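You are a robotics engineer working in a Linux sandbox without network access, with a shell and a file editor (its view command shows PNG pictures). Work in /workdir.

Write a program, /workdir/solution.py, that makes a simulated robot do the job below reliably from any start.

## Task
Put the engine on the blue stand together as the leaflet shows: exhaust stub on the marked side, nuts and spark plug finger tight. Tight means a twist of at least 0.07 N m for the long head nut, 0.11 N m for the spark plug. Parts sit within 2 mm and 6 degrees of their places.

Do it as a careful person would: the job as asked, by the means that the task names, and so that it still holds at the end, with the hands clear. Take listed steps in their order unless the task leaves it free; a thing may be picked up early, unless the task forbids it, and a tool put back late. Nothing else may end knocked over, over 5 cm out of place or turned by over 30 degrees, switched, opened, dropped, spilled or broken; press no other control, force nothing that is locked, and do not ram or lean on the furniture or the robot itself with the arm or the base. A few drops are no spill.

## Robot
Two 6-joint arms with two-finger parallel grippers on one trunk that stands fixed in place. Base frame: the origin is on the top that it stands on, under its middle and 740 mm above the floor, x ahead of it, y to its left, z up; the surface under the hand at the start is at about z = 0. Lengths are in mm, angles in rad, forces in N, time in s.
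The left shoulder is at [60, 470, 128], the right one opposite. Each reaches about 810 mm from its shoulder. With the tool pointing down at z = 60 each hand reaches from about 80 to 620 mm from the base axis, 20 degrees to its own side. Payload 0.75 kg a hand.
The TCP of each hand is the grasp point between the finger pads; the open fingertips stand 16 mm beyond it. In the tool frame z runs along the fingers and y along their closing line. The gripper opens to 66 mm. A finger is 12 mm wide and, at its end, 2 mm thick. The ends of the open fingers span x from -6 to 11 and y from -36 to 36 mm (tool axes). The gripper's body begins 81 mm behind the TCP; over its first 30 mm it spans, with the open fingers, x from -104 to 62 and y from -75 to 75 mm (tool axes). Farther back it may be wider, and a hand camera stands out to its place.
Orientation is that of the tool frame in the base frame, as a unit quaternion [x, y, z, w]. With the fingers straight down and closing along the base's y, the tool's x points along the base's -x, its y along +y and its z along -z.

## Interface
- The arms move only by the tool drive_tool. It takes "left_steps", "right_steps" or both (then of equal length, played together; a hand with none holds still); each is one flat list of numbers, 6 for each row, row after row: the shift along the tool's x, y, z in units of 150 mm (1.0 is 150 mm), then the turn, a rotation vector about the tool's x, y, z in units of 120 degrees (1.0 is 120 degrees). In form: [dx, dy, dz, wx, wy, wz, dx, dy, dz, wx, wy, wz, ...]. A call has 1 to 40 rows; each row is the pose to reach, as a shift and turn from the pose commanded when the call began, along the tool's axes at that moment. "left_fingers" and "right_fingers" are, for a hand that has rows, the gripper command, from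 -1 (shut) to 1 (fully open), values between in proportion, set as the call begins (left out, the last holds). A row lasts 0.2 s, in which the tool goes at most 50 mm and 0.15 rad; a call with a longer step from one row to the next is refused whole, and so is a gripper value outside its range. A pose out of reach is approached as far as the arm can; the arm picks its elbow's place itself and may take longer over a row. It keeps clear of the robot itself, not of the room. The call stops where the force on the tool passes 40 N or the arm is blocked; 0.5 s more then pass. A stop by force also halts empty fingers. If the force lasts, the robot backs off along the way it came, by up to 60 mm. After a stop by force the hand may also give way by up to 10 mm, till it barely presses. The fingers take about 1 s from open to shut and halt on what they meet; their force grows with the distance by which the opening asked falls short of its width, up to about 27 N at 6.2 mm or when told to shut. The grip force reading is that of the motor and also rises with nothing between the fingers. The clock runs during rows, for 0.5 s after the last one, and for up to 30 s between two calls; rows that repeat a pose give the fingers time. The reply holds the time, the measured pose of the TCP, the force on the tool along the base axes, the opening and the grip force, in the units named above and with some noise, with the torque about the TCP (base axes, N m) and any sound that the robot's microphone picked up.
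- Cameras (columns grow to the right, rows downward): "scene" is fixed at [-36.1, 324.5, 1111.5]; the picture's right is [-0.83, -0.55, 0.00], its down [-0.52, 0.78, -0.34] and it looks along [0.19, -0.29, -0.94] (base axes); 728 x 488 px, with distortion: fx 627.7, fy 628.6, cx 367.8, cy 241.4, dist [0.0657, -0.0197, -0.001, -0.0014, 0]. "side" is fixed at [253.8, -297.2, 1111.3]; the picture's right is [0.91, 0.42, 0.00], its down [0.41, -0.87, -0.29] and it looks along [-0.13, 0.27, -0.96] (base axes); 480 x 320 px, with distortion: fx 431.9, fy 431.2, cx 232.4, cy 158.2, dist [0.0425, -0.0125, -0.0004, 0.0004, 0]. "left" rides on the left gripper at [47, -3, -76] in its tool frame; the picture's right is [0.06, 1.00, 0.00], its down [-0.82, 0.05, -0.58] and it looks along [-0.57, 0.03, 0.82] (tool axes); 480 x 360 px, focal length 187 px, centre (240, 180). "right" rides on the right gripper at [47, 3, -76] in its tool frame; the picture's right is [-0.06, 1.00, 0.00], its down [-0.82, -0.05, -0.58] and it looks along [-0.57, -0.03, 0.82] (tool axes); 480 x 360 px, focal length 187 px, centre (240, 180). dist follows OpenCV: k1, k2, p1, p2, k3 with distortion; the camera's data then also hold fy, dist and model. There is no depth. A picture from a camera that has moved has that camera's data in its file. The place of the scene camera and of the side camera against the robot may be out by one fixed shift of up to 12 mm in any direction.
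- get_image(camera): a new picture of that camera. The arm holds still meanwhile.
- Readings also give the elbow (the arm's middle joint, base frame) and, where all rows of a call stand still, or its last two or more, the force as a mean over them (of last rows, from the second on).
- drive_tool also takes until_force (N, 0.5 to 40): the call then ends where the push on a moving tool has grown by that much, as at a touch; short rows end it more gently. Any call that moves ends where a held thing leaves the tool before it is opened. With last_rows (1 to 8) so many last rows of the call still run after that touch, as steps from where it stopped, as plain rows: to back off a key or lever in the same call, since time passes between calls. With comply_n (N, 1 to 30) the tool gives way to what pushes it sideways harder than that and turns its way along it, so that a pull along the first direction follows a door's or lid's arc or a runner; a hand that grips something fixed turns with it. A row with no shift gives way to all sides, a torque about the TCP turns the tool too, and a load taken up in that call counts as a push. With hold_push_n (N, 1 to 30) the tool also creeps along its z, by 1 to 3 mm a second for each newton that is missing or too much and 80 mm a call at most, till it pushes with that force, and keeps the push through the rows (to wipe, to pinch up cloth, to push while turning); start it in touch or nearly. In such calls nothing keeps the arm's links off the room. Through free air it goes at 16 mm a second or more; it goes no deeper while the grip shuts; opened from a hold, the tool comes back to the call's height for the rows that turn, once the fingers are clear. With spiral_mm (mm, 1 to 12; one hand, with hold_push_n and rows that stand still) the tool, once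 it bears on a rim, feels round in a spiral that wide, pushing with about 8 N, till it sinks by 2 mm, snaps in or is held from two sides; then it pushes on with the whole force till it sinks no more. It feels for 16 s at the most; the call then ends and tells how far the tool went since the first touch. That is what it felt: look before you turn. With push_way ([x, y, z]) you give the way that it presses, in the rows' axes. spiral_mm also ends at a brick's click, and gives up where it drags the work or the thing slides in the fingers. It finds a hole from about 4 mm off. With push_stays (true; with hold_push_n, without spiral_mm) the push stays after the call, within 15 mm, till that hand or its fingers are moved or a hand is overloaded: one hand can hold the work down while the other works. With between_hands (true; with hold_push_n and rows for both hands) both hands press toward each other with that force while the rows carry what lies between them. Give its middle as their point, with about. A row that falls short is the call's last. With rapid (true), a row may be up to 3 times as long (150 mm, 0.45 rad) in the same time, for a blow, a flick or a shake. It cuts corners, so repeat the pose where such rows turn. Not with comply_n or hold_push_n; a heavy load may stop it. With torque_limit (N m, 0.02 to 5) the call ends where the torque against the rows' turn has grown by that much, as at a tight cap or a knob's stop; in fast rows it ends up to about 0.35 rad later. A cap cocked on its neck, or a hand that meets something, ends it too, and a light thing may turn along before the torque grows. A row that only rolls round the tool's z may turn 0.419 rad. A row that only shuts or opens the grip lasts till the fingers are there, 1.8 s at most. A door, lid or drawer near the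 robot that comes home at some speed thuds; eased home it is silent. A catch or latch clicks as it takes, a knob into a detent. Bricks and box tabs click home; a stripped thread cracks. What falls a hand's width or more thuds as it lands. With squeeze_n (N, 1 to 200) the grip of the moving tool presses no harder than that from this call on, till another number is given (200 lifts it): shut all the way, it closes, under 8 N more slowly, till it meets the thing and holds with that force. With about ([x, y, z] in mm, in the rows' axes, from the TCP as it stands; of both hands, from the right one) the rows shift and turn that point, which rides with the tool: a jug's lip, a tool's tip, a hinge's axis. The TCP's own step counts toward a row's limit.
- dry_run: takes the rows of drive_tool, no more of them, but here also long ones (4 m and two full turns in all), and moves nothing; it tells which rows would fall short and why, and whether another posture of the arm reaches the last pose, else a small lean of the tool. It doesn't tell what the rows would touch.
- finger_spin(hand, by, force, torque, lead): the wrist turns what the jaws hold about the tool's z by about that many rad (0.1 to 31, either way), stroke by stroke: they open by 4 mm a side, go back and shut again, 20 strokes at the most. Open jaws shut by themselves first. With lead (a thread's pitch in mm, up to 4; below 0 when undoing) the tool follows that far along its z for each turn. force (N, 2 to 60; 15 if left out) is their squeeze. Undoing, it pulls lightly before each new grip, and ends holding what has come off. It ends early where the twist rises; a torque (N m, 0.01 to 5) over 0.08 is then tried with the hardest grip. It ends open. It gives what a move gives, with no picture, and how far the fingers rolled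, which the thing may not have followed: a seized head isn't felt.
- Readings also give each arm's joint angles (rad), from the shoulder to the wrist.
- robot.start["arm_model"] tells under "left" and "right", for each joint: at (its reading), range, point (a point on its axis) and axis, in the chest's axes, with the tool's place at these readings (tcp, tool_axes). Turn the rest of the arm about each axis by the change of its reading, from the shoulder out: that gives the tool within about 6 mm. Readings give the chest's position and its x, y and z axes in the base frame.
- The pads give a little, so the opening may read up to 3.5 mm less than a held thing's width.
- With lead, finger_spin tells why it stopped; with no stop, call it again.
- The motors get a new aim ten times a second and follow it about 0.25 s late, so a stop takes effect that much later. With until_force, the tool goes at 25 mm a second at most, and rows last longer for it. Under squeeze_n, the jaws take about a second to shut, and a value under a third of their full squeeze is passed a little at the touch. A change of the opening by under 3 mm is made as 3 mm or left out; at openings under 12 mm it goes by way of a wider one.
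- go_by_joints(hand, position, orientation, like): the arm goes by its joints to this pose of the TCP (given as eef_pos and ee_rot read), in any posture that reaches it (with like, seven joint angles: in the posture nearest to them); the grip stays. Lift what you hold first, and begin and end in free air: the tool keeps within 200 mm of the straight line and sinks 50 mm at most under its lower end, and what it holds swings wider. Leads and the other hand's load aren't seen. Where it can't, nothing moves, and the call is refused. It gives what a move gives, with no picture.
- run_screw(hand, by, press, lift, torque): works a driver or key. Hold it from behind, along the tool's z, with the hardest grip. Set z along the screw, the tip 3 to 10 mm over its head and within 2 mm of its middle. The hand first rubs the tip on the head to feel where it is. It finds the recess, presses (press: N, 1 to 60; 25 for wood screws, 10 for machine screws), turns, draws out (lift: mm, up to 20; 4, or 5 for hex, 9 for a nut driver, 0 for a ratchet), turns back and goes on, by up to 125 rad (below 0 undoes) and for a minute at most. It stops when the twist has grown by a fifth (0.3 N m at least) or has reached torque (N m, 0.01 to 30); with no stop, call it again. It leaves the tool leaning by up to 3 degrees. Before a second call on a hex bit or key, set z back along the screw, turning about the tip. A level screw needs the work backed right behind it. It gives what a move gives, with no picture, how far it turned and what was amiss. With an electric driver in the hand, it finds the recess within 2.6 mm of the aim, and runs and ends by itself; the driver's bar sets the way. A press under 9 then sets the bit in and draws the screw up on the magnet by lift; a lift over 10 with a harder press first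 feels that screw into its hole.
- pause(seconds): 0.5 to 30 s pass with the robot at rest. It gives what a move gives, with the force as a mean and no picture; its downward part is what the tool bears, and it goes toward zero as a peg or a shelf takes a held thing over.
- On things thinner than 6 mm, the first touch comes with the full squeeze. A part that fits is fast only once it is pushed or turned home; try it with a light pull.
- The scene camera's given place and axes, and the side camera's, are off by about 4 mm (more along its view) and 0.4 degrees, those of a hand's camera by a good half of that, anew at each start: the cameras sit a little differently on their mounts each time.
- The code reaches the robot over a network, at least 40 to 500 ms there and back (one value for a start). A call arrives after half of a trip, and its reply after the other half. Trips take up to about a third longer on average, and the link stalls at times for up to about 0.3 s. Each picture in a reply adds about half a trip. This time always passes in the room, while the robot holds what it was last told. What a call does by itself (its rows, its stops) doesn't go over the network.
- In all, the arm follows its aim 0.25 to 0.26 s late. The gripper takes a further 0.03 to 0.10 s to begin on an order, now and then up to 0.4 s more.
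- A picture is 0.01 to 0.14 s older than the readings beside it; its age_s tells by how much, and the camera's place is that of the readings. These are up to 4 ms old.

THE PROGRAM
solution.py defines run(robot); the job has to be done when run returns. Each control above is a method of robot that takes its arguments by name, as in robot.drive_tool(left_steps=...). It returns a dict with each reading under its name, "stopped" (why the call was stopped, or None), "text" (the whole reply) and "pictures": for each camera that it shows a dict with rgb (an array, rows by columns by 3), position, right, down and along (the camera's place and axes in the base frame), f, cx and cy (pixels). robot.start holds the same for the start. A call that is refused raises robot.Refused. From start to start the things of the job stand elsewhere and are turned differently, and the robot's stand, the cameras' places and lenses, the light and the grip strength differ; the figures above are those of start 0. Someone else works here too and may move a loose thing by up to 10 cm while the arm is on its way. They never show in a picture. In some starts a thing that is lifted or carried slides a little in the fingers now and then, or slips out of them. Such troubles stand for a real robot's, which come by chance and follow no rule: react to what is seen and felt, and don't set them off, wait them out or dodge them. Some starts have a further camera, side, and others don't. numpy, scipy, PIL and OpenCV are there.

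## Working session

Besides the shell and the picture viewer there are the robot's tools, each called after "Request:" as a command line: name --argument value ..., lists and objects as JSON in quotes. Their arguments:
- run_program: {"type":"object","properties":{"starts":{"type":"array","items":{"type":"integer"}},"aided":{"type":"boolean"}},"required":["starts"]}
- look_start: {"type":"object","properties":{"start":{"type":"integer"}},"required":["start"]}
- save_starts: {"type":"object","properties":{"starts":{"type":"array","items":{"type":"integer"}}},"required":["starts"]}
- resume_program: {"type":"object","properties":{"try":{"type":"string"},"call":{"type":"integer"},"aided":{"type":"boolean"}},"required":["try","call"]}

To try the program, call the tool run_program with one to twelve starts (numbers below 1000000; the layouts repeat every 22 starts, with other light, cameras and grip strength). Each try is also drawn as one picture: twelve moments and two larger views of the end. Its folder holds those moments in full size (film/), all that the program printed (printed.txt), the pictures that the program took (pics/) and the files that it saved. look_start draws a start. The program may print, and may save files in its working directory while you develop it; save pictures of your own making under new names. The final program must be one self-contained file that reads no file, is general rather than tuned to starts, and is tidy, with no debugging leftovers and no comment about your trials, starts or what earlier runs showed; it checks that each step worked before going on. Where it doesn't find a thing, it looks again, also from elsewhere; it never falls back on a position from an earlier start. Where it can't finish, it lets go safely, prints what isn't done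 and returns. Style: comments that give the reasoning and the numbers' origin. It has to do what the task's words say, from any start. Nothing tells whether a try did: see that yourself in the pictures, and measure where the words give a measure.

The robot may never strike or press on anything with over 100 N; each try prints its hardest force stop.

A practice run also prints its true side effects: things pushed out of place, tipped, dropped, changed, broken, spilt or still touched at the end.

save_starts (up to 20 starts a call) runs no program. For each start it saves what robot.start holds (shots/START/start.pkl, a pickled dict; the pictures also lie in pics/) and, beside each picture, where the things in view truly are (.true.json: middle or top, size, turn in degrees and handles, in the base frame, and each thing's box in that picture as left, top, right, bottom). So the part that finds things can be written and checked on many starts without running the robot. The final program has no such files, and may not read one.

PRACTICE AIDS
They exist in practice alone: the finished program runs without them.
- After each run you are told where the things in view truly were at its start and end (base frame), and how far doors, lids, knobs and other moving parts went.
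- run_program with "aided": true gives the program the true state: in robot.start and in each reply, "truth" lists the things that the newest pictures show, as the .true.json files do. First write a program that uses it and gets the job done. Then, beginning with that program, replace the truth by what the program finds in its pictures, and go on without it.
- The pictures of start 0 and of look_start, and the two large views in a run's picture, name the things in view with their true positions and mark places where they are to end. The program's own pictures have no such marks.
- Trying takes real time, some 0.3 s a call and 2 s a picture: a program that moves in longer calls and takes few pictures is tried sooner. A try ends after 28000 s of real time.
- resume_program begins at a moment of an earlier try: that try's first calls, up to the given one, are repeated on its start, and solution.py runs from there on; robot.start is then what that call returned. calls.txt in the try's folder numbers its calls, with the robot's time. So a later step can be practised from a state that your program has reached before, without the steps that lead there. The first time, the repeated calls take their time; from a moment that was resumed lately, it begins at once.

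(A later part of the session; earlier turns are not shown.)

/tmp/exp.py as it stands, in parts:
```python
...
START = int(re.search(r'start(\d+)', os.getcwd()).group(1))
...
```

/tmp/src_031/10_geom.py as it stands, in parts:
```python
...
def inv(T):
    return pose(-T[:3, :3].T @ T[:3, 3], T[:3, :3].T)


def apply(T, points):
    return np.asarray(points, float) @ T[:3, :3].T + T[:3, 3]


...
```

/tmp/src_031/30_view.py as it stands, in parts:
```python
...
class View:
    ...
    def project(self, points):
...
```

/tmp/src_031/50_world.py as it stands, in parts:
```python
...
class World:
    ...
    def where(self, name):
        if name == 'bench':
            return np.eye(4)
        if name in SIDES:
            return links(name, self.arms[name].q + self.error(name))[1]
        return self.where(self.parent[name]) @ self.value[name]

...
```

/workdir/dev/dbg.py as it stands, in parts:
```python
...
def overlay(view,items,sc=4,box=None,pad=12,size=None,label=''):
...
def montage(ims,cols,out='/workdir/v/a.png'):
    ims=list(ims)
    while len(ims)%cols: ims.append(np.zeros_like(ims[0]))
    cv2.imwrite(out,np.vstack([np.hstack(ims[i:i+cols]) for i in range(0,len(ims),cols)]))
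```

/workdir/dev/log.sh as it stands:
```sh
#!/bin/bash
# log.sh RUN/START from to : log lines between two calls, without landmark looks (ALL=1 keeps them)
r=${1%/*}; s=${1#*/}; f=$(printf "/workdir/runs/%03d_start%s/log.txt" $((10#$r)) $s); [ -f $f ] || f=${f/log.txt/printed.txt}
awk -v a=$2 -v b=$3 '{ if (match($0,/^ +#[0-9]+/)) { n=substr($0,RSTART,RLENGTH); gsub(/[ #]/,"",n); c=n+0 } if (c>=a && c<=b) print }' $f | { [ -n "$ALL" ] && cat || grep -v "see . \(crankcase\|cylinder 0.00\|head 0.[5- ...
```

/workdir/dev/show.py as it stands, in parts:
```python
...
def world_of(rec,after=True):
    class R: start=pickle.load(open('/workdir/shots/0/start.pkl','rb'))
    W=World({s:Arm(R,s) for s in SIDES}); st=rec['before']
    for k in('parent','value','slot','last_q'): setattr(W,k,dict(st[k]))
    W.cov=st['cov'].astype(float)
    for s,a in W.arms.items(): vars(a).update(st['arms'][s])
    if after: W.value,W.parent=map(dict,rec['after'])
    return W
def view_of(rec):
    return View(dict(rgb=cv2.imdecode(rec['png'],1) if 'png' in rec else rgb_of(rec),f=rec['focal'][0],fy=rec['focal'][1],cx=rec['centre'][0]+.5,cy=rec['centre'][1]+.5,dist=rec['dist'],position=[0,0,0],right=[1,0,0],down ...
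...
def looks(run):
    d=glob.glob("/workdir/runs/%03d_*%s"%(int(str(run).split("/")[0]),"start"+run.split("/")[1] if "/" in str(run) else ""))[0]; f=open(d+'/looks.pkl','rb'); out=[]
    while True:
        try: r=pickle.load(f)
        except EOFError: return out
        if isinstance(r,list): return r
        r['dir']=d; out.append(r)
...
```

```bash
cd /workdir; grep -h "plan cylinder" -A28 runs/030_*/log.txt runs/031_*/log.txt | grep "plan cyl\|fingers 0.0\|take miss" | awk '{printf "%s ", $0; if ($0 ~ /fingers/) print ""}' | sed 's/  */ /g; s/plan cylinder//; s/crankcase drop//; s/force.*//' | cut -c1-150; echo; W=170 dev/log.sh 31/216 140 146;  W=170 dev/log.sh 31/201 196 211 | grep -v "see . \(head\|cyl\)"
```

```text
 left  0.0 merit 3.60 tilt -20 take miss [ 0.32 -0.21 -1.55] #123 t241 l fingers 0.0 -> 25.5 
 left  0.0 merit 3.60 tilt -20 take miss [ 0.29 -0.24 0.13] #135 t260 l fingers 0.0 -> 25.6 
 left  0.0 merit 3.59 tilt -20 take miss [ 0.37 -1.09 0.89] #121 t237 l fingers 0.0 -> 25.7 
 left  0.0 merit 3.60 tilt -20 take miss [ 0.69 -0.7 0.15] #127 t277 l fingers 0.0 -> 25.6 
 left  0.0 merit 3.57 tilt -20 take miss [-0.43 -0.86 -0.65] #129 t246 l fingers 0.0 -> 25.5 
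 left  0.0 merit 3.63 tilt -20 take miss [-0.51 0.23 0.57] #128 t267 l fingers 0.0 -> 25.5 
 left  0.0 merit 3.62 tilt -20 take miss [0.07 0.05 0.13] #144 t293 l fingers 0.0 -> 25.8 
 left  0.0 merit 3.62 tilt -20 take miss [ 0.62 1.07 -0.82] #184 t396 l fingers 0.0 -> 25.6 
 right  0.0 merit 3.43 tilt -20 take miss [-1.09 -0.28 -2.48] take miss [-0.45 0.74 -1.34] #133 t243 r fingers 0.0 -> 25.5 
 left  0.0 merit 3.63 tilt 15 plan cylinder left crankcase drop 0.0 merit 3.63 tilt 15 take miss [ 0.51 1.33 -0.37] #136 t273 l fingers 0.0 -> 25.9 
 left  1.5 merit 3.20 tilt 35 take miss [ 2.24 1.91 -1.96] take miss [ 3.18 1.45 -0.65] take miss [3.08 0.78 1.13] plan cylinder left crankcase drop 1
 right  1.5 merit 2.54 tilt -35 take miss [-1.09 -2.5 -1.82] plan cylinder left crankcase drop 0.0 merit 3.63 tilt -20 take miss [-1.5 0.12 -0.83] #11
 left  0.0 merit 3.72 tilt -15 take miss [-0.42 -0.1 0.32] #125 t272 l fingers 0.0 -> 25.4 
 left  0.0 merit 3.61 tilt -20 take miss [ 0.16 -0.63 0.37] #133 t251 l fingers 0.0 -> 25.4 
 left  0.0 merit 3.57 tilt -20 take miss [-0.17 -0.8 0.3 ] #249 t451 l fingers 0.0 -> 25.9 
 #255 t461 l fingers 0.0 -> 0.0 
 left  0.0 merit 3.62 tilt -20 take miss [-0.35 -0.49 -0.29] #218 t464 l fingers 0.0 -> 25.5 
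 left  0.0 merit 3.59 tilt -20 take miss [ 1.25 0.84 -0.21] #240 t427 l fingers 0.0 -> 25.6 
 #247 t439 l fingers 0.0 -> 0.0 
 right  0.0 merit 3.42 tilt -20 take miss [-0.77 -0.9 -0.46] #158 t354 r fingers 0.0 -> 25.8 
 right  0.0 merit 3.31 tilt 30 take miss [ 0.04 1.56 -1.84] take miss [ 1.13 0.74 -1.02] #165 t355 r fingers 0.0 -> 27.7 
 right  0.0 merit 3.32 tilt 30 take miss [ 4.52 1.37 -4.99] take miss [ 0.26 2.2 -1.12] plan cylinder right crankcase drop 0.0 merit 3.29 tilt -30 tak
 left  0.0 merit 3.22 tilt 35 take miss [-1.07 0.91 0.58] #277 t522 l fingers 0.0 -> 29.8 
 left  0.0 merit 3.13 tilt -35 take miss [ 1.35 -1.1 -0.17] #292 t544 l fingers 0.0 -> 27.6 
 left  0.0 merit 3.22 tilt 35 take miss [-1.8 0.5 -0.23] #324 t591 l fingers 0.0 -> 29.4 
 left  0.0 merit 3.14 tilt -35 take miss [1.12 0.31 0.14] #340 t615 l fingers 0.0 -> 27.6 

 #140 see r cylinder 0.73 moved [-0.28 0.03 0. 0.06 0.25 0.01]
after [0.22 -1.59 -4.63] [2.5 8.6 -3.]
 #141 t268 r fingers 38.0 -> 38.1 force 0.0 moved [0.3 0.8 1.6]
 #142 see r cylinder 0.73 moved [0.96 0.25 -0.16 -0.23 0.32 0.08]
 #143 t269 r n1 by [0.49 -2.6 6.49] miss [-0.19 -0.4 9.01] F [2.6 8. -0.5]
 #144 t270 r n2 by [0.18 0.04 12.13] miss [0.12 -0.04 4.17] F [-2.2 -5. -1.]
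 #145 see r cylinder 0.87 moved [-0.14 -0.14 0.27 -0.03 -0.07 0.04]
clear [0.01 -0.26 0.26] 0.8744745179835149
Could not put on a cylinder: the cylinder is slipping.
== trouble Trouble('the cylinder is slipping') call 145 File "solution.py", line 1786, in run
 self.carry()

== found head bench [254.98 318.94 0.01] lean 0 call 196
== truth head scene [('head gasket', [199.0, 20.0, 187.0], 0), ('cylinder head', [246.0, 316.0, 11.0], 0), ('head washer', [124.0, -238.0, 22.0], 0), ('long head nut', [1
== mark fit head 5 call 197 t 387.9 real 773 cpu 101 18:17:25
plan head left crankcase drop 0.0 merit 3.90 tilt -0
 #198 t396 l fingers 37.6 -> 38.0 force 0.1 moved [0.3 1.2 1.7]
 #200 t402 l n25 by [-44.36 -131.74 -215.94] miss [0.66 0.14 -0.16] F [0.7 -0.1 2.5]
 #202 t406 l n6 by [-0.32 -0.44 -58.58] miss [-0.18 0.44 1.28] F [0.3 0.4 1.8]
 #204 t409 l n9 by [0.71 -0.15 -21.22] miss [0.09 -0.55 0.42] F [0.6 0.4 1.5]
take miss [0.75 0.64 -0.37]
 #206 t412 l fingers 0.0 -> 30.2 force 33.0 moved [-0.5 0. -0.8]
 #208 t416 l n5 by [-0.4 -0.85 39.67] miss [-1. 0.25 -0.47] F [0.6 0.5 -5.]
 #211 drive_tool: {} stopped in row 14 (left hand): the held thing left the tool | heard: thud
 #211 t426 l n59 by [-54.5 -285.71 200.35] miss [58.6 91.81 63.75] F [-1. 1. -0.1]
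Could not put on a head: the head is not where it was.
== trouble Lost('the head is not where it was') call 211 File "solution.py", line 2279, in g
 sure = Fitting(plan).run()
```

```bash
cd /workdir; W=190 dev/log.sh 31/205 50 101 | grep -v "see . \(board\|crank\)" | cut -c1-170 | head -90
```

```text
 #50 t147 r n7 by [-110.1 25.21 -36.] miss [-1.1 -0.41 0.2] F [-1.8 -2.9 1.1]
 #51 see r right 0.58 moved [0. 0. 0. 0. 0. 0.]
 #51 see r dowel 1 0.48 moved [1.72 5.06 1.31 -4.24 1.42 0.]
 confirm dowel 1 bench [np.float64(0.4763379194604297)] [29.35 -79.64 8.67]
 #52 t150 r n8 by [-10.89 -20.35 -3.07] miss [0.39 0.25 -0.43] F [0.9 2.6 -2.1]
 #53 see r dowel 1 0.30 moved [0. 0. 0. 0. 0. 0.]
 confirm dowel 1 bench [np.float64(0.4763379194604297), np.float64(0.30445204576024026)] [29.02 -79.89 8.61]
 #54 t153 r n5 by [6.22 3.46 38.84] miss [0.48 -0.66 1.16] F [-1.4 -2.7 -1.6]
 #55 see r right 0.52 moved [0. 0. 0. 0. 0. 0.]
 #55 see r dowel 1 0.37 moved [0. 0. 0. 0. 0. 0.]
 confirm dowel 1 bench [np.float64(0.4763379194604297), np.float64(0.30445204576024026), np.float64(0.36510214615445863)] [29.05 -79.86 8.61]
 suspect dowel 1 0.51 [32.76 -83.13 10.7] 90.0
 #56 t156 r n5 by [5.21 17.62 -37.38] miss [0.39 -0.92 -0.32] F [-1.4 -2.9 0.6]
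 #57 see r right 0.58 moved [0. 0. 0. 0. 0. 0.]
 #57 see r dowel 1 0.49 moved [0.91 3.27 1.79 -4.55 1.18 0.02]
 confirm dowel 1 bench [np.float64(0.48521113178269115)] [31. -80.29 9.49]
 #58 t159 r n8 by [-12.58 -19.62 -2.33] miss [0.28 0.22 -0.97] F [1.7 1.8 -1.7]
 #59 see r dowel 1 0.34 moved [0. 0. 0. 0. 0. 0.]
 confirm dowel 1 bench [np.float64(0.48521113178269115), np.float64(0.3411718188527856)] [30.94 -80.51 9.49]
 #60 t162 r n5 by [6.63 3.44 39.29] miss [-0.23 -0.64 -0.09] F [-1. -2.9 0.]
 #61 see r right 0.56 moved [0. 0. 0. 0. 0. 0.]
 #61 see r dowel 1 0.36 moved [0. 0. 0. 0. 0. 0.]
 confirm dowel 1 bench [np.float64(0.48521113178269115), np.float64(0.3411718188527856), np.float64(0.3642151159498325)] [30.98 -80.47 9.5]
 suspect dowel 1 0.51 [32.49 -82.84 10.7] 90.0
 #62 t165 r n7 by [193.92 10.69 16.85] miss [1.68 -0.59 -1.05] F [-2.5 -2.6 -0.6]
 suspect dowel 1 0.5 [48.32 -73.04 10.7] 90.0
 #64 t169 r n7 by [-198.45 -6.12 -54.41] miss [-1.25 -0.68 -0.59] F [1.6 2.2 -0.4]
 #65 see r dowel 1 0.55 moved [7.75 4.23 7.23 -1.7 -2.64 -0.1]
 confirm dowel 1 bench [np.float64(0.5538476228133181)] [39.77 -72.36 3.22]
 #66 t172 r n5 by [8.56 4.34 38.86] miss [-0.46 -0.24 0.94] F [-1.4 -2.6 -0.3]
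 #67 see r right 0.58 moved [0. 0. 0. 0. 0. 0.]
 #67 see r dowel 1 0.62 moved [0.4 -0.26 0.29 -0.23 -0.46 -0.]
 confirm dowel 1 bench [np.float64(0.5538476228133181), np.float64(0.6215839640562759)] [39.59 -72.03 2.88]
== found dowel 1 bench [39.59 -72.03 2.88] lean 87 call 67
 #69 t179 r n25 by [211.7 -216.9 194.6] miss [0.2 0.3 0.8] F [0. 0.2 -1.2]
== truth dowel 1 scene [('dowel sleeve', [70.0, -166.0, 20.0], 0), ('dowel sleeve', [37.0, -67.0, 4.0], 90)]
== mark fit dowel 0 call 70 t 179.3 real 475 cpu 76 18:13:03
plan dowel 1 right crankcase drop 59.3 merit 1.08 tilt 55
 #71 t181 r fingers 19.4 -> 20.0 force 0.0 moved [-0.1 -0. 1.2]
 #73 t188 r n27 by [-242.61 241.47 -219.25] miss [-0.09 -0.87 -0.05] F [1. 0.6 0.8]
 #74 see r right 0.55 moved [0. 0. 0. 0. 0. 0.]
 #74 see r dowel 1 0.49 moved [0.06 -0.13 0.13 -1.63 0.8 0.02]
 #75 t191 r n6 by [1.65 1.5 -60.6] miss [0.35 0.5 -0.2] F [0. 0.2 1.3]
 #76 see r dowel 1 0.54 moved [0.53 0.08 -0.23 0.58 0.07 0.]
 #77 drive_tool: {'until_force': 8} stopped in row 9 (right hand): the force on the tool changed by as much as was asked; the commanded pose now lies on the row's line, a
 #77 t194 r n9 by [0.12 -0.02 -23.56] miss [0.68 0.42 7.26] F [-0.3 -0.7 1.]
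 #78 see r dowel 1 0.60 moved [0.2 0.19 -1.27 -0.41 -0.01 0.02]
take miss [-0.61 -1.17 -3.28]
 #79 t196 r n1 by [3.45 -2.36 5.62] miss [0.35 -1.54 -1.22] F [0.8 3.2 -1.6]
 #80 t197 r n2 by [-0.35 -0.16 12.17] miss [0.25 -1.74 -2.07] F [-0.5 -0.9 -1.5]
 #81 see r dowel 1 0.58 moved [-0.2 -0.22 0.01 0.19 -0.09 -0.01]
 #82 drive_tool: {'until_force': 8} stopped in row 9 (right hand): the force on the tool changed by as much as was asked; the commanded pose now lies on the row's line, a
 #82 t200 r n9 by [-5.34 5.98 -21.86] miss [1.54 0.32 7.36] F [-0.5 0.7 0.3]
 #83 see r right 0.58 moved [0. 0. 0. 0. 0. 0.]
 #83 see r dowel 1 0.55 moved [-0.03 0.44 -0.34 -0.59 0.11 0.02]
take miss [-0.87 -1.72 -3.45]
 #84 t202 r n1 by [3.47 -2.35 5.61] miss [-0.07 -1.05 -2.11] F [0.6 2.7 -2.5]
 #85 t203 r n2 by [-0.34 -0.15 12.17] miss [-0.36 -1.35 -2.57] F [-0.5 0.3 -2.2]
 #86 see r dowel 1 0.51 moved [-0.17 -0.43 0.1 0.28 -0.02 -0.01]
 #87 drive_tool: {'until_force': 8} stopped in row 9 (right hand): the force on the tool changed by as much as was asked; the commanded pose now lies on the row's line, a
 #87 t207 r n9 by [-4.46 4.62 -20.7] miss [1.76 1.08 7.5] F [-0.1 -0.6 -0.1]
 #88 see r right 0.55 moved [0. 0. 0. 0. 0. 0.]
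 #88 see r dowel 1 0.50 moved [0.16 0.3 -0.3 -0.49 0.09 0.03]
take miss [-1.04 -2.46 -3.22]
 #89 t209 r n1 by [3.42 -2.39 5.62] miss [-0.82 -0.81 -1.42] F [0.4 2.5 -1.5]
 #90 t210 r n2 by [-0.35 -0.15 12.17] miss [0.85 -1.85 -2.37] F [0.4 -0.9 -3.1]
 #91 see r dowel 1 0.42 moved [-0.04 -0.3 0.83 0.45 0. -0.01]
 #92 drive_tool: {'until_force': 8} stopped in row 9 (right hand): the force on the tool changed by as much as was asked; the commanded pose now lies on the row's line, a
 #92 t214 r n9 by [-4.45 3.79 -21.4] miss [0.25 1.21 7.2] F [0.5 -0.2 0.]
 #93 see r right 0.56 moved [0. 0. 0. 0. 0. 0.]
 #93 see r dowel 1 0.54 moved [0.05 0.12 -0.66 -0.13 0.04 0.01]
take miss [-1.6 -1.42 -2.54]
 #94 t216 r n1 by [3.43 -2.34 5.63] miss [-0.33 -1.66 -1.63] F [-0.5 2.2 -1.1]
 #95 t217 r n2 by [-0.35 -0.15 12.17] miss [0.65 -1.95 -2.07] F [-0.6 -0.6 -2.4]
 #96 see r dowel 1 0.54 moved [-0.19 -0.11 0.56 0.15 0.01 -0.01]
 #97 drive_tool: {'until_force': 8} stopped in row 9 (right hand): the force on the tool changed by as much as was asked; the commanded pose now lies on the row's line, a
 #97 t220 r n9 by [-3.79 4.95 -21.43] miss [1.09 0.85 7.53] F [0.5 -0.8 -0.6]
 #98 see r right 0.56 moved [0. 0. 0. 0. 0. 0.]
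 #98 see r dowel 1 0.49 moved [0.2 0.32 -0.8 -0.56 0.02 0.03]
take miss [-0.94 -1.75 -3.23]
 #99 t222 r n1 by [3.45 -2.35 5.61] miss [0.15 -1.65 -1.11] F [0.9 3.3 -1.4]
 #100 t224 r n2 by [-0.35 -0.15 12.17] miss [0.95 -1.25 -2.57] F [-0.5 -0.3 -1.5]
 #101 see r dowel 1 0.42 moved [-0.14 -0.56 0.63 -0.15 0.04 0.01]
Could not put on a dowel: the fingers did not get round the dowel.
== trouble Trouble('the fingers did not get round the dowel') call 101 File "solution.py", line 2056, in fit
 sure = Fitting(plan).run()
 self.take()
```

```bash
cd /workdir; cat dev/dbg.py | head -50; ls runs/031_start209/pics | tr '\n' ' ' | cut -c1-1500; grep -n "suspect\|confirm" runs/031_start209/log.txt | sed 's/np.float64//g' | sed -n '10,60p' | cut -c1-160
```

```text
import pickle,glob,os,sys
def load(*names):
    g={}
    for f in sorted(glob.glob('/workdir/src/*.py')):
        if not names or any(os.path.basename(f).startswith(n) for n in names): exec(compile(open(f).read(),f,'exec'),g)
    return g
import numpy as np,cv2
def overlay(view,items,sc=4,box=None,pad=12,size=None,label=''):
    pts=[view.sight(s,T,c)[1] for s,T,c in items]
    al=np.vstack(pts) if len(pts) and sum(map(len,pts)) else np.array([[150,0],[330,200]])
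    if box is None:
        lo,hi=al.min(0)-pad,al.max(0)+pad; c=(lo+hi)/2; h=(hi-lo).max()/2
        box=(c[0]-h,c[1]-h,c[0]+h,c[1]+h)
    if size: sc=size/(box[2]-box[0])
    M=np.array([[sc,0,-box[0]*sc],[0,sc,-box[1]*sc]],float)
    im=cv2.warpAffine(np.ascontiguousarray(view.rgb[:,:,::-1]),M,(int(round((box[2]-box[0])*sc)),int(round((box[3]-box[1])*sc))),flags=cv2.INTER_CUBIC)
    for k,p in enumerate(pts):
        for u in p@M[:,:2].T+M[:,2]: cv2.circle(im,(int(u[0]*16),int(u[1]*16)),14,[(0,0,255),(0,255,0),(255,255,0),(255,0,255)][k%4],-1,cv2.LINE_AA,4)
    cv2.putText(im,str(label),(4,16),0,.5,(0,255,255),1,cv2.LINE_AA)
    return im
def montage(ims,cols,out='/workdir/v/a.png'):
    ims=list(ims)
    while len(ims)%cols: ims.append(np.zeros_like(ims[0]))
    cv2.imwrite(out,np.vstack([np.hstack(ims[i:i+cols]) for i in range(0,len(ims),cols)]))
000_left.json 000_left.png 000_right.json 000_right.png 000_scene.json 000_scene.png 000_side.json 000_side.png 004_left.json 004_left.png 007_left.json 007_left.png 011_left.json 011_left.png 014_scene.json 014_scene.png 015_side.json 015_side.png 018_right.json 018_right.png 020_right.json 020_right.png 025_right.json 025_right.png 032_right.json 032_right.png 034_right.json 034_right.png 037_right.json 037_right.png 039_right.json 039_right.png 041_right.json 041_right.png 046_scene.json 046_scene.png 047_right.json 047_right.png 050_right.json 050_right.png 053_right.json 053_right.png 058_left.json 058_left.png 063_right.json 063_right.png 066_right.json 066_right.png 069_right.json 069_right.png 073_scene.json 073_scene.png 076_right.json 076_right.png 078_right.json 078_right.png 081_right.json 081_right.png 084_right.json 084_right.png 086_right.json 086_right.png 090_right.json 090_right.png 092_right.json 092_right.png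 095_right.json 095_right.png 098_right.json 098_right.png 101_right.json 101_right.png 103_right.json 103_right.png 106_right.json 106_right.png 107_scene.json 107_scene.png 108_right.json 108_right.png 115_right.json 115_right.png 117_right.json 117_right.png 119_right.json 119_right.png 122_right.json 122_right.png 125_right.json 125_right.png 128_right.json 128_right.png 130_right.json 130_right.png 133_right.json 133_right.png 136_right.json 136_right.png 139_right.json 139_right.png 141_right.json 141_right.png 144_right.json 144_right.png 145_sc
583:   confirm washer 3 board [(0.3366403058820883), (0.32944765031682016)] [ 168.33 -165.21   20.64]
589:   confirm washer 3 crankcase [(0.36480765005168736)] [174.    -4.1  209.77]
595:   confirm washer 3 crankcase [(0.36480765005168736), (0.42805546229413327)] [174.    -4.08 209.77]
601:   confirm washer 3 crankcase [(0.3880869195665963)] [222.02  -4.14 209.85]
607:   confirm washer 3 crankcase [(0.3880869195665963), (0.36860531820826625)] [222.    -4.14 209.87]
613:   confirm washer 3 crankcase [(0.37210431250759723)] [174.07  43.93 209.8 ]
619:   confirm washer 3 crankcase [(0.37210431250759723), (0.28192033272104333)] [174.1   43.92 209.79]
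625:   confirm washer 3 crankcase [(0.32847429498106395)] [222.12  43.86 209.87]
631:   confirm washer 3 crankcase [(0.32847429498106395), (0.3460185384174229)] [222.11  43.86 209.87]
648:   suspect washer 3 0.54 [301.18 -48.62   6.  ] 0.0
654:   confirm washer 3 bench [(0.4016223557193288)] [301.18 -48.62   6.  ]
660:   confirm washer 3 bench [(0.4016223557193288), (0.3889961436107265)] [301.18 -48.62   6.  ]
661:   suspect washer 3 0.54 [301.17 -48.62   6.  ] 0.0
667:   confirm washer 3 bench [(0.34373244345319703)] [301.17 -48.62   6.  ]
673:   confirm washer 3 bench [(0.34373244345319703), (0.3807179325840661)] [301.17 -48.62   6.  ]
699:   suspect washer 3 0.47 [302.45  87.6    6.  ] 0.0
705:   confirm washer 3 bench [(0.42057847952972993)] [302.45  87.6    6.  ]
711:   confirm washer 3 bench [(0.42057847952972993), (0.37147225225735536)] [302.45  87.6    6.  ]
712:   suspect washer 3 0.47 [302.25  87.61   6.  ] 0.0
718:   confirm washer 3 bench [(0.3733633715745061)] [302.25  87.61   6.  ]
724:   confirm washer 3 bench [(0.3733633715745061), (0.36931609089266637)] [302.25  87.61   6.  ]
725:   suspect washer 3 0.46 [302.25  87.58   6.  ] 0.0
735:   suspect washer 3 0.64 [-261.53 -245.61    6.  ] 0.0
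736:   suspect washer 3 0.64 [-261.51 -245.62    6.  ] 0.0
737:   suspect washer 3 0.64 [-261.51 -245.59    6.  ] 0.0
742:   suspect washer 3 0.46 [-223.73 -290.29    6.  ] 0.0
743:   suspect washer 3 0.46 [-223.71 -290.25    6.  ] 0.0
744:   suspect washer 3 0.46 [-223.68 -290.12    6.  ] 0.0
750:   suspect washer 3 0.65 [-250.65 -578.53    6.  ] 0.0
751:   suspect washer 3 0.65 [-250.46 -578.85    6.  ] 0.0
752:   suspect washer 3 0.65 [-250.6  -578.69    6.  ] 0.0
776:   confirm washer 3 board [(0.4369109173282504)] [ 167.96 -165.27   20.68]
780:   confirm washer 3 board [(0.4369109173282504), (0.45396332206656076)] [ 167.78 -165.14   20.65]
786:   confirm washer 3 crankcase [(0.36610184293976616)] [173.73  -3.99 209.85]
792:   confirm washer 3 crankcase [(0.36610184293976616), (0.33171681864396496)] [173.74  -4.   209.85]
798:   confirm washer 3 crankcase [(0.4343264487726703)] [221.78  -4.06 209.94]
804:   confirm washer 3 crankcase [(0.4343264487726703), (0.3716722045456325)] [221.77  -4.07 209.95]
810:   confirm washer 3 crankcase [(0.2822792274756993)] [173.85  43.98 209.88]
816:   confirm washer 3 crankcase [(0.2822792274756993), (0.29039934884080415)] [173.86  43.97 209.88]
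822:   confirm washer 3 crankcase [(0.2808997259725415)] [221.87  43.93 209.96]
828:   confirm washer 3 crankcase [(0.2808997259725415), (0.3654626308459678)] [221.87  43.93 209.96]
837:   suspect washer 3 0.5 [300.88 -50.2    6.  ] 0.0
843:   confirm washer 3 bench [(0.3367505756964822)] [300.88 -50.2    6.  ]
849:   confirm washer 3 bench [(0.3367505756964822), (0.38596383410076335)] [300.88 -50.2    6.  ]
850:   suspect washer 3 0.49 [300.9  -50.18   6.  ] 0.0
856:   confirm washer 3 bench [(0.3721168612715975)] [300.9  -50.18   6.  ]
862:   confirm washer 3 bench [(0.3721168612715975), (0.3719183975532684)] [300.9  -50.18   6.  ]
863:   suspect washer 3 0.48 [300.9 -50.2   6. ] 0.0
872:   suspect washer 3 0.51 [300.95 -48.34   6.  ] 0.0
873:   suspect washer 3 0.51 [300.94 -48.34   6.  ] 0.0
890:   suspect washer 3 0.49 [ 648.04 -207.52    6.  ] 0.0
```

```bash
cd /workdir/dev; cat > near.py <<'EOF'
"""near.py RUN/START x y z from to : crops round a point, from all looks between two calls"""
from show import *
def crops(run,p,a,b,half=45,size=240,most=8,cams=('left','right')):
    out=[]
    for rec in looks(run):
        if a<=rec['call']<=b and rec['camera'].split()[0] in cams:
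            W=world_of(rec); v=view_of(rec); X=apply(inv(W.where(rec['camera'])),[p])
            uv=v.project(X)[0]
            if X[0,2]>30 and (uv>5).all() and (uv<v.size-5).all():
                h=half*v.focal[0]/X[0,2]
                out.append((X[0,2],overlay(v,[],box=(uv[0]-h,uv[1]-h,uv[0]+h,uv[1]+h),size=size,label='%s %d d%.0f'%(run,rec['call'],X[0,2]))))
    if len(out)>most: out=[out[k] for k in np.linspace(0,len(out)-1,most).astype(int)]
    return [o[1] for o in out]+[np.zeros((size,size,3),np.uint8)]*(most-len(out))
if __name__=='__main__':
    ims=[]
    for spec in sys.argv[1:]:
        r,x,y,z,a,b,*h=spec.split(','); ims+=crops(r,(float(x),float(y),float(z)),int(a),int(b),*map(float,h))
    montage(ims,8)
EOF
python3 near.py 31/209,179,-143,13,329,412 31/209,137,-104,23,676,797,60 31/207,96,237,18,101,153,60 31/217,-6,107,9,377,435,60 31/216,146,55,1,96,130,60
```

```text
(no output)
```

View /workdir/v/a.png

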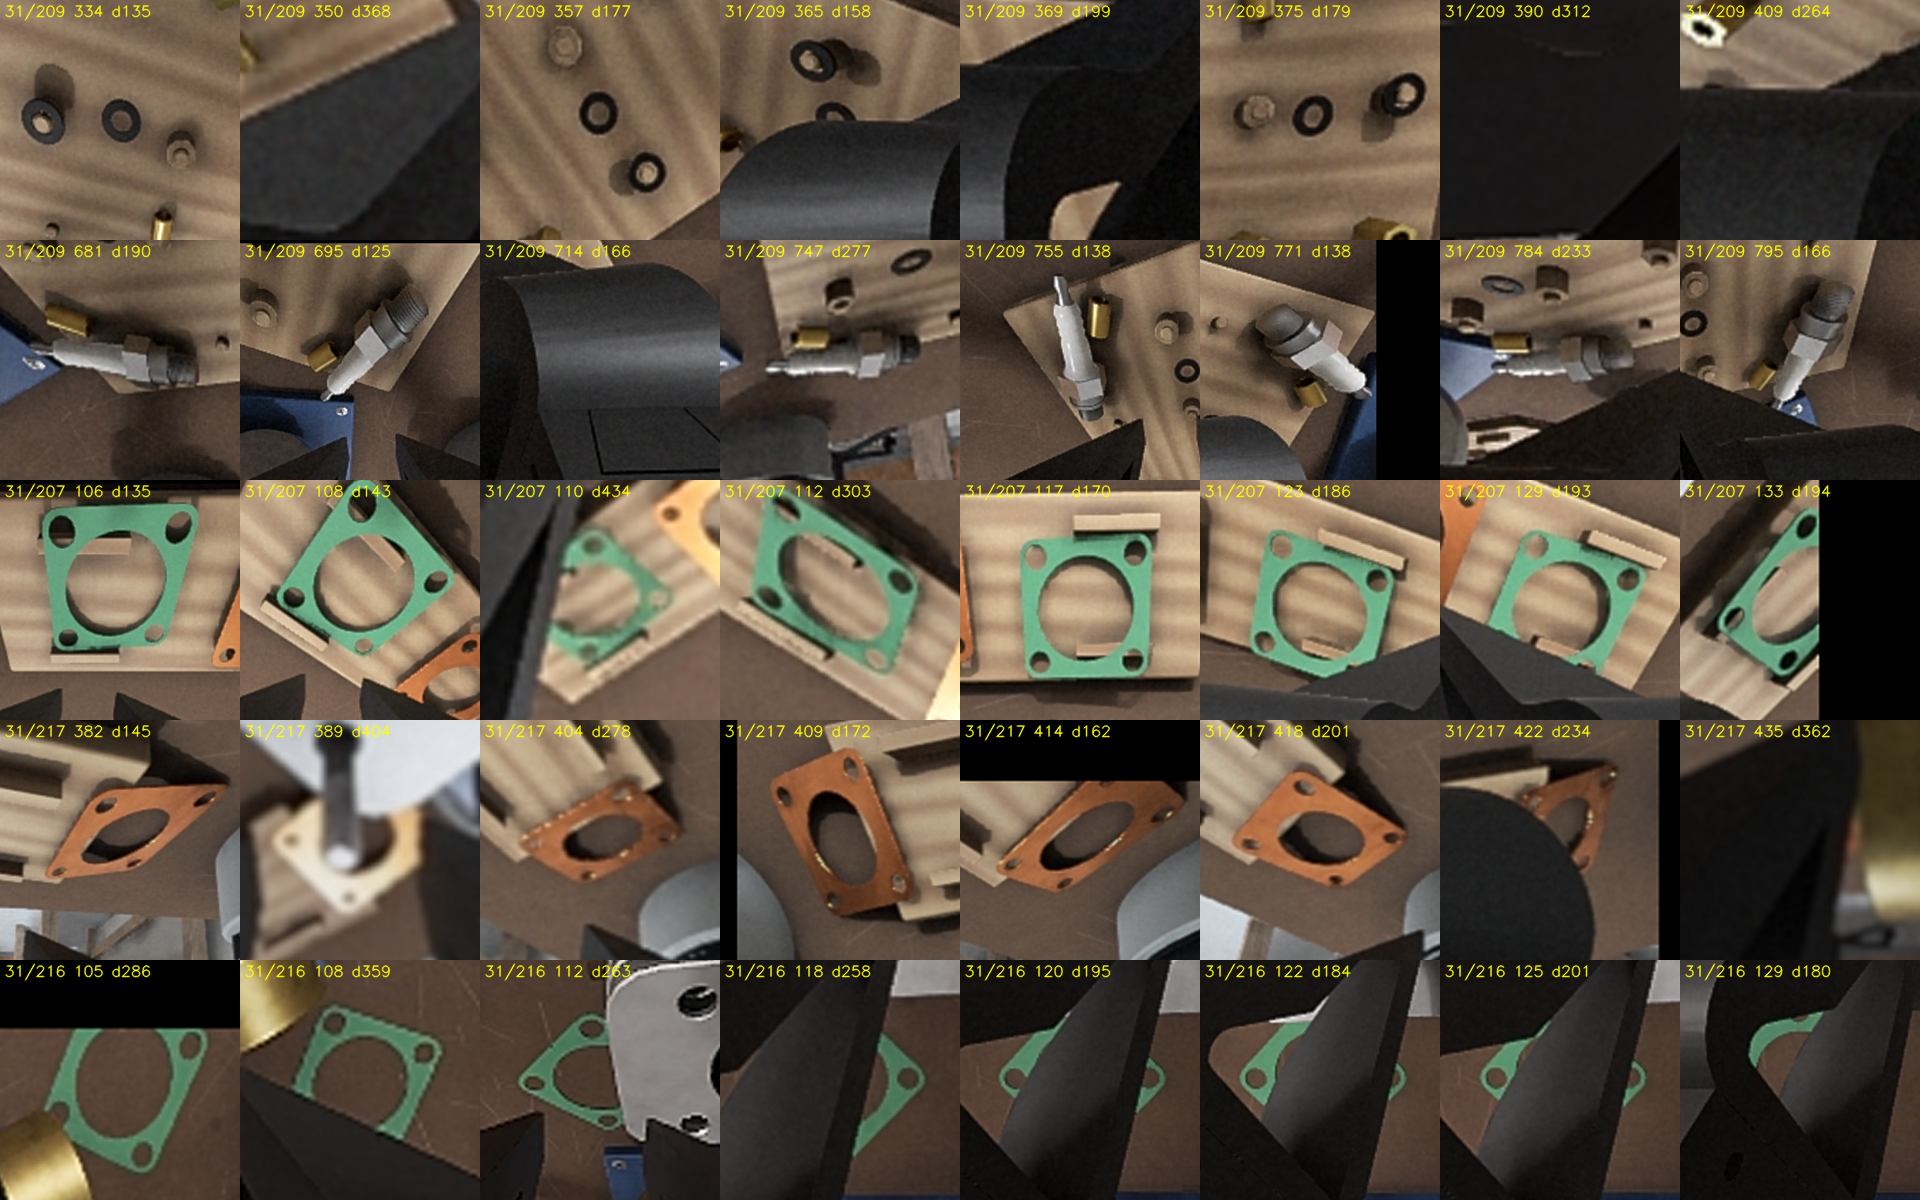

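```bash
cd /workdir/dev; python3 near.py 31/205,168,200,35,255,296,80 31/214,156,136,35,171,210,80 31/203,170,336,49,137,213,80 31/207,270,261,11,281,325,70 31/216,297,182,35,232,271,70; sed -n 1,160p ../src/25_parts.py | sed -n '1,20p;53,160p'
```

```text
# ------------------------------------------------------------------ the parts
# All sizes were measured by fitting these outlines to close pictures of the parts.
# Every loose part has its origin in the middle of its underside.

STUDS = [(24, 24), (-24, -24), (-24, 24), (24, -24)]
DOWEL_STUDS = [(-24, 24), (24, -24)]      # the two with a counterbore (leaflet, step 2)
DECK = 119.                               # height of the crankcase's deck above the bench
STUD_TOP = 102.8                          # above the deck, like all heights on the engine
CYLINDER_HEIGHT, HEAD_HEIGHT = 78., 22.
SPIGOT = 11.                              # the cylinder's collar below its flange sinks into the crankcase
STUB = shift(0, 0, 25) @ turn('x', 90)    # the exhaust stub's axis (z) in the cylinder


def crankcase_shape():
    """Origin in the middle of the deck; x points away from the marked side, y to the flywheel."""
    s = Shape(2.5)
    s.outline(36, 34, 8.2, 0)
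    s.block(36, 34, 8.2, -40, 0)
def cylinder_shape():
    s = Shape(2)
    top = CYLINDER_HEIGHT
    s.outline(35, 46, 14.5, top)
    s.circle(0, 0, top, 20, sign=-1)
    for x, y in STUDS:
        s.circle(x, y, top, 4.35, sign=-1, weight=2)
    # The fins repeat every 7 mm and would match at the wrong level, so only the flange is drawn below.
    s.block(35, 46, 14.5, 33, top)
    s.outline(33, 33, 8, SPIGOT, weight=.5)
    s.block(33, 33, 8, SPIGOT, SPIGOT + 6)
    s.block(28, 28, 8, SPIGOT, 33)
    s.block(23, 23, 23, 0, SPIGOT)
    s.block(9.5, 9.5, 9.5, 28, 56, place=STUB)
    return s


def stub_shape():
    """The end of the exhaust stub, which stands out from under the cylinder's fins."""
    s = Shape(1.5)
    s.circle(0, 0, 56, 9.5)
    s.rod(0, 0, 9.5, 40, 56)
    return s


def head_shape():
    s = Shape(2)
    top = HEAD_HEIGHT
    for x, y, hole, boss in [(0, 0, 6.95, 12.6)] + [(x, y, 3.95, 8.55) for x, y in STUDS]:
        s.circle(x, y, top, hole, sign=-1, weight=2)
        s.circle(x, y, top, boss, sign=1, weight=2)
        s.block(boss, boss, boss, 8, top, x, y)
    for k in range(-4, 5):
        half = 35.4 if abs(k) == 4 else 44.8
        s.outline(1.03, half, 0, top - .7, x=8.3 * k, sign=1, weight=.4)
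        s.block(1.03, half, 0, 8, top - .7, x=8.3 * k)
    s.outline(35, 46, 14.4, 8.25, weight=.5)
    s.block(35, 46, 14.4, 0, 8.25)
    return s


def add_hexagon(s, flats, z0, z1):
    """A hexagonal prism with two of its flats facing x."""
    a = np.radians(30 + 60 * np.arange(7))
    corners = np.c_[np.cos(a), np.sin(a)] * flats / math.sqrt(3)
    for p, q in zip(corners[:-1], corners[1:]):
        s.line((*p, z1), (*q, z1))
        s.line((*p, z0), (*q, z0))
        s.line((*p, z0), (*p, z1))
    s.hull([(*p, z) for p in corners[:6] for z in (z0, z1)])


def nut_shape():
    s = Shape(1.2, brass=True)
    add_hexagon(s, 11, 0, 19.5)
    s.circle(0, 0, 19.5, 3.4, sign=-1, weight=2)
    return s


def dowel_shape():
    s = Shape(1.2, brass=True)
    s.rod(0, 0, 4.7, 0, 15)
    s.circle(0, 0, 0, 4.7)
    s.circle(0, 0, 15, 4.7)
    s.circle(0, 0, 15, 3.5, sign=-1)
    return s


def washer_shape():
    s = Shape(1.2)
    s.circle(0, 0, 2, 7.05)
    s.circle(0, 0, 2, 3.7)
    s.block(7, 7, 7, .3, 2)
    return s


def plug_shape():
    s = Shape(1.5)
    s.circle(0, 0, 2.6, 7)
    s.rod(0, 0, 7, 2.6, 11)
    s.block(9.3, 9.3, 9.3, 12.4, 20.7)
    add_hexagon(s, 20.6, 20.7, 31.3)
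    s.circle(0, 0, 31.3, 8.7)
    s.block(6.5, 6.5, 6.5, 31.3, 36)
    s.rod(0, 0, 6.1, 36, 46)
    s.rod(0, 0, 5.5, 46, 59.5)
    s.circle(0, 0, 62.3, 2.4)
    s.rod(0, 0, 2.4, 62.3, 66)
    s.block(2.4, 2.4, 2.4, 66, 72.4)
    s.circle(0, 0, 72.4, 2, weight=2)
    return s


def board_shape():
    """The bare parts board with its washer posts and the plug's socket."""
    s = Shape(3)
    s.outline(102, 80, 0, 12, sign=1)
    s.block(102, 80, 0, 0, 12)
    for x in (-75, -25, 25, 75):
        s.rod(x, -5, 5.5, 12, 21)
    s.rod(60, -55, 13.9, 12, 28.4)
    s.circle(60, -55, 12, 13.9)
    s.circle(60, -55, 28.4, 13.9)
    return s


def rest_shape():
    s = Shape(4)
```

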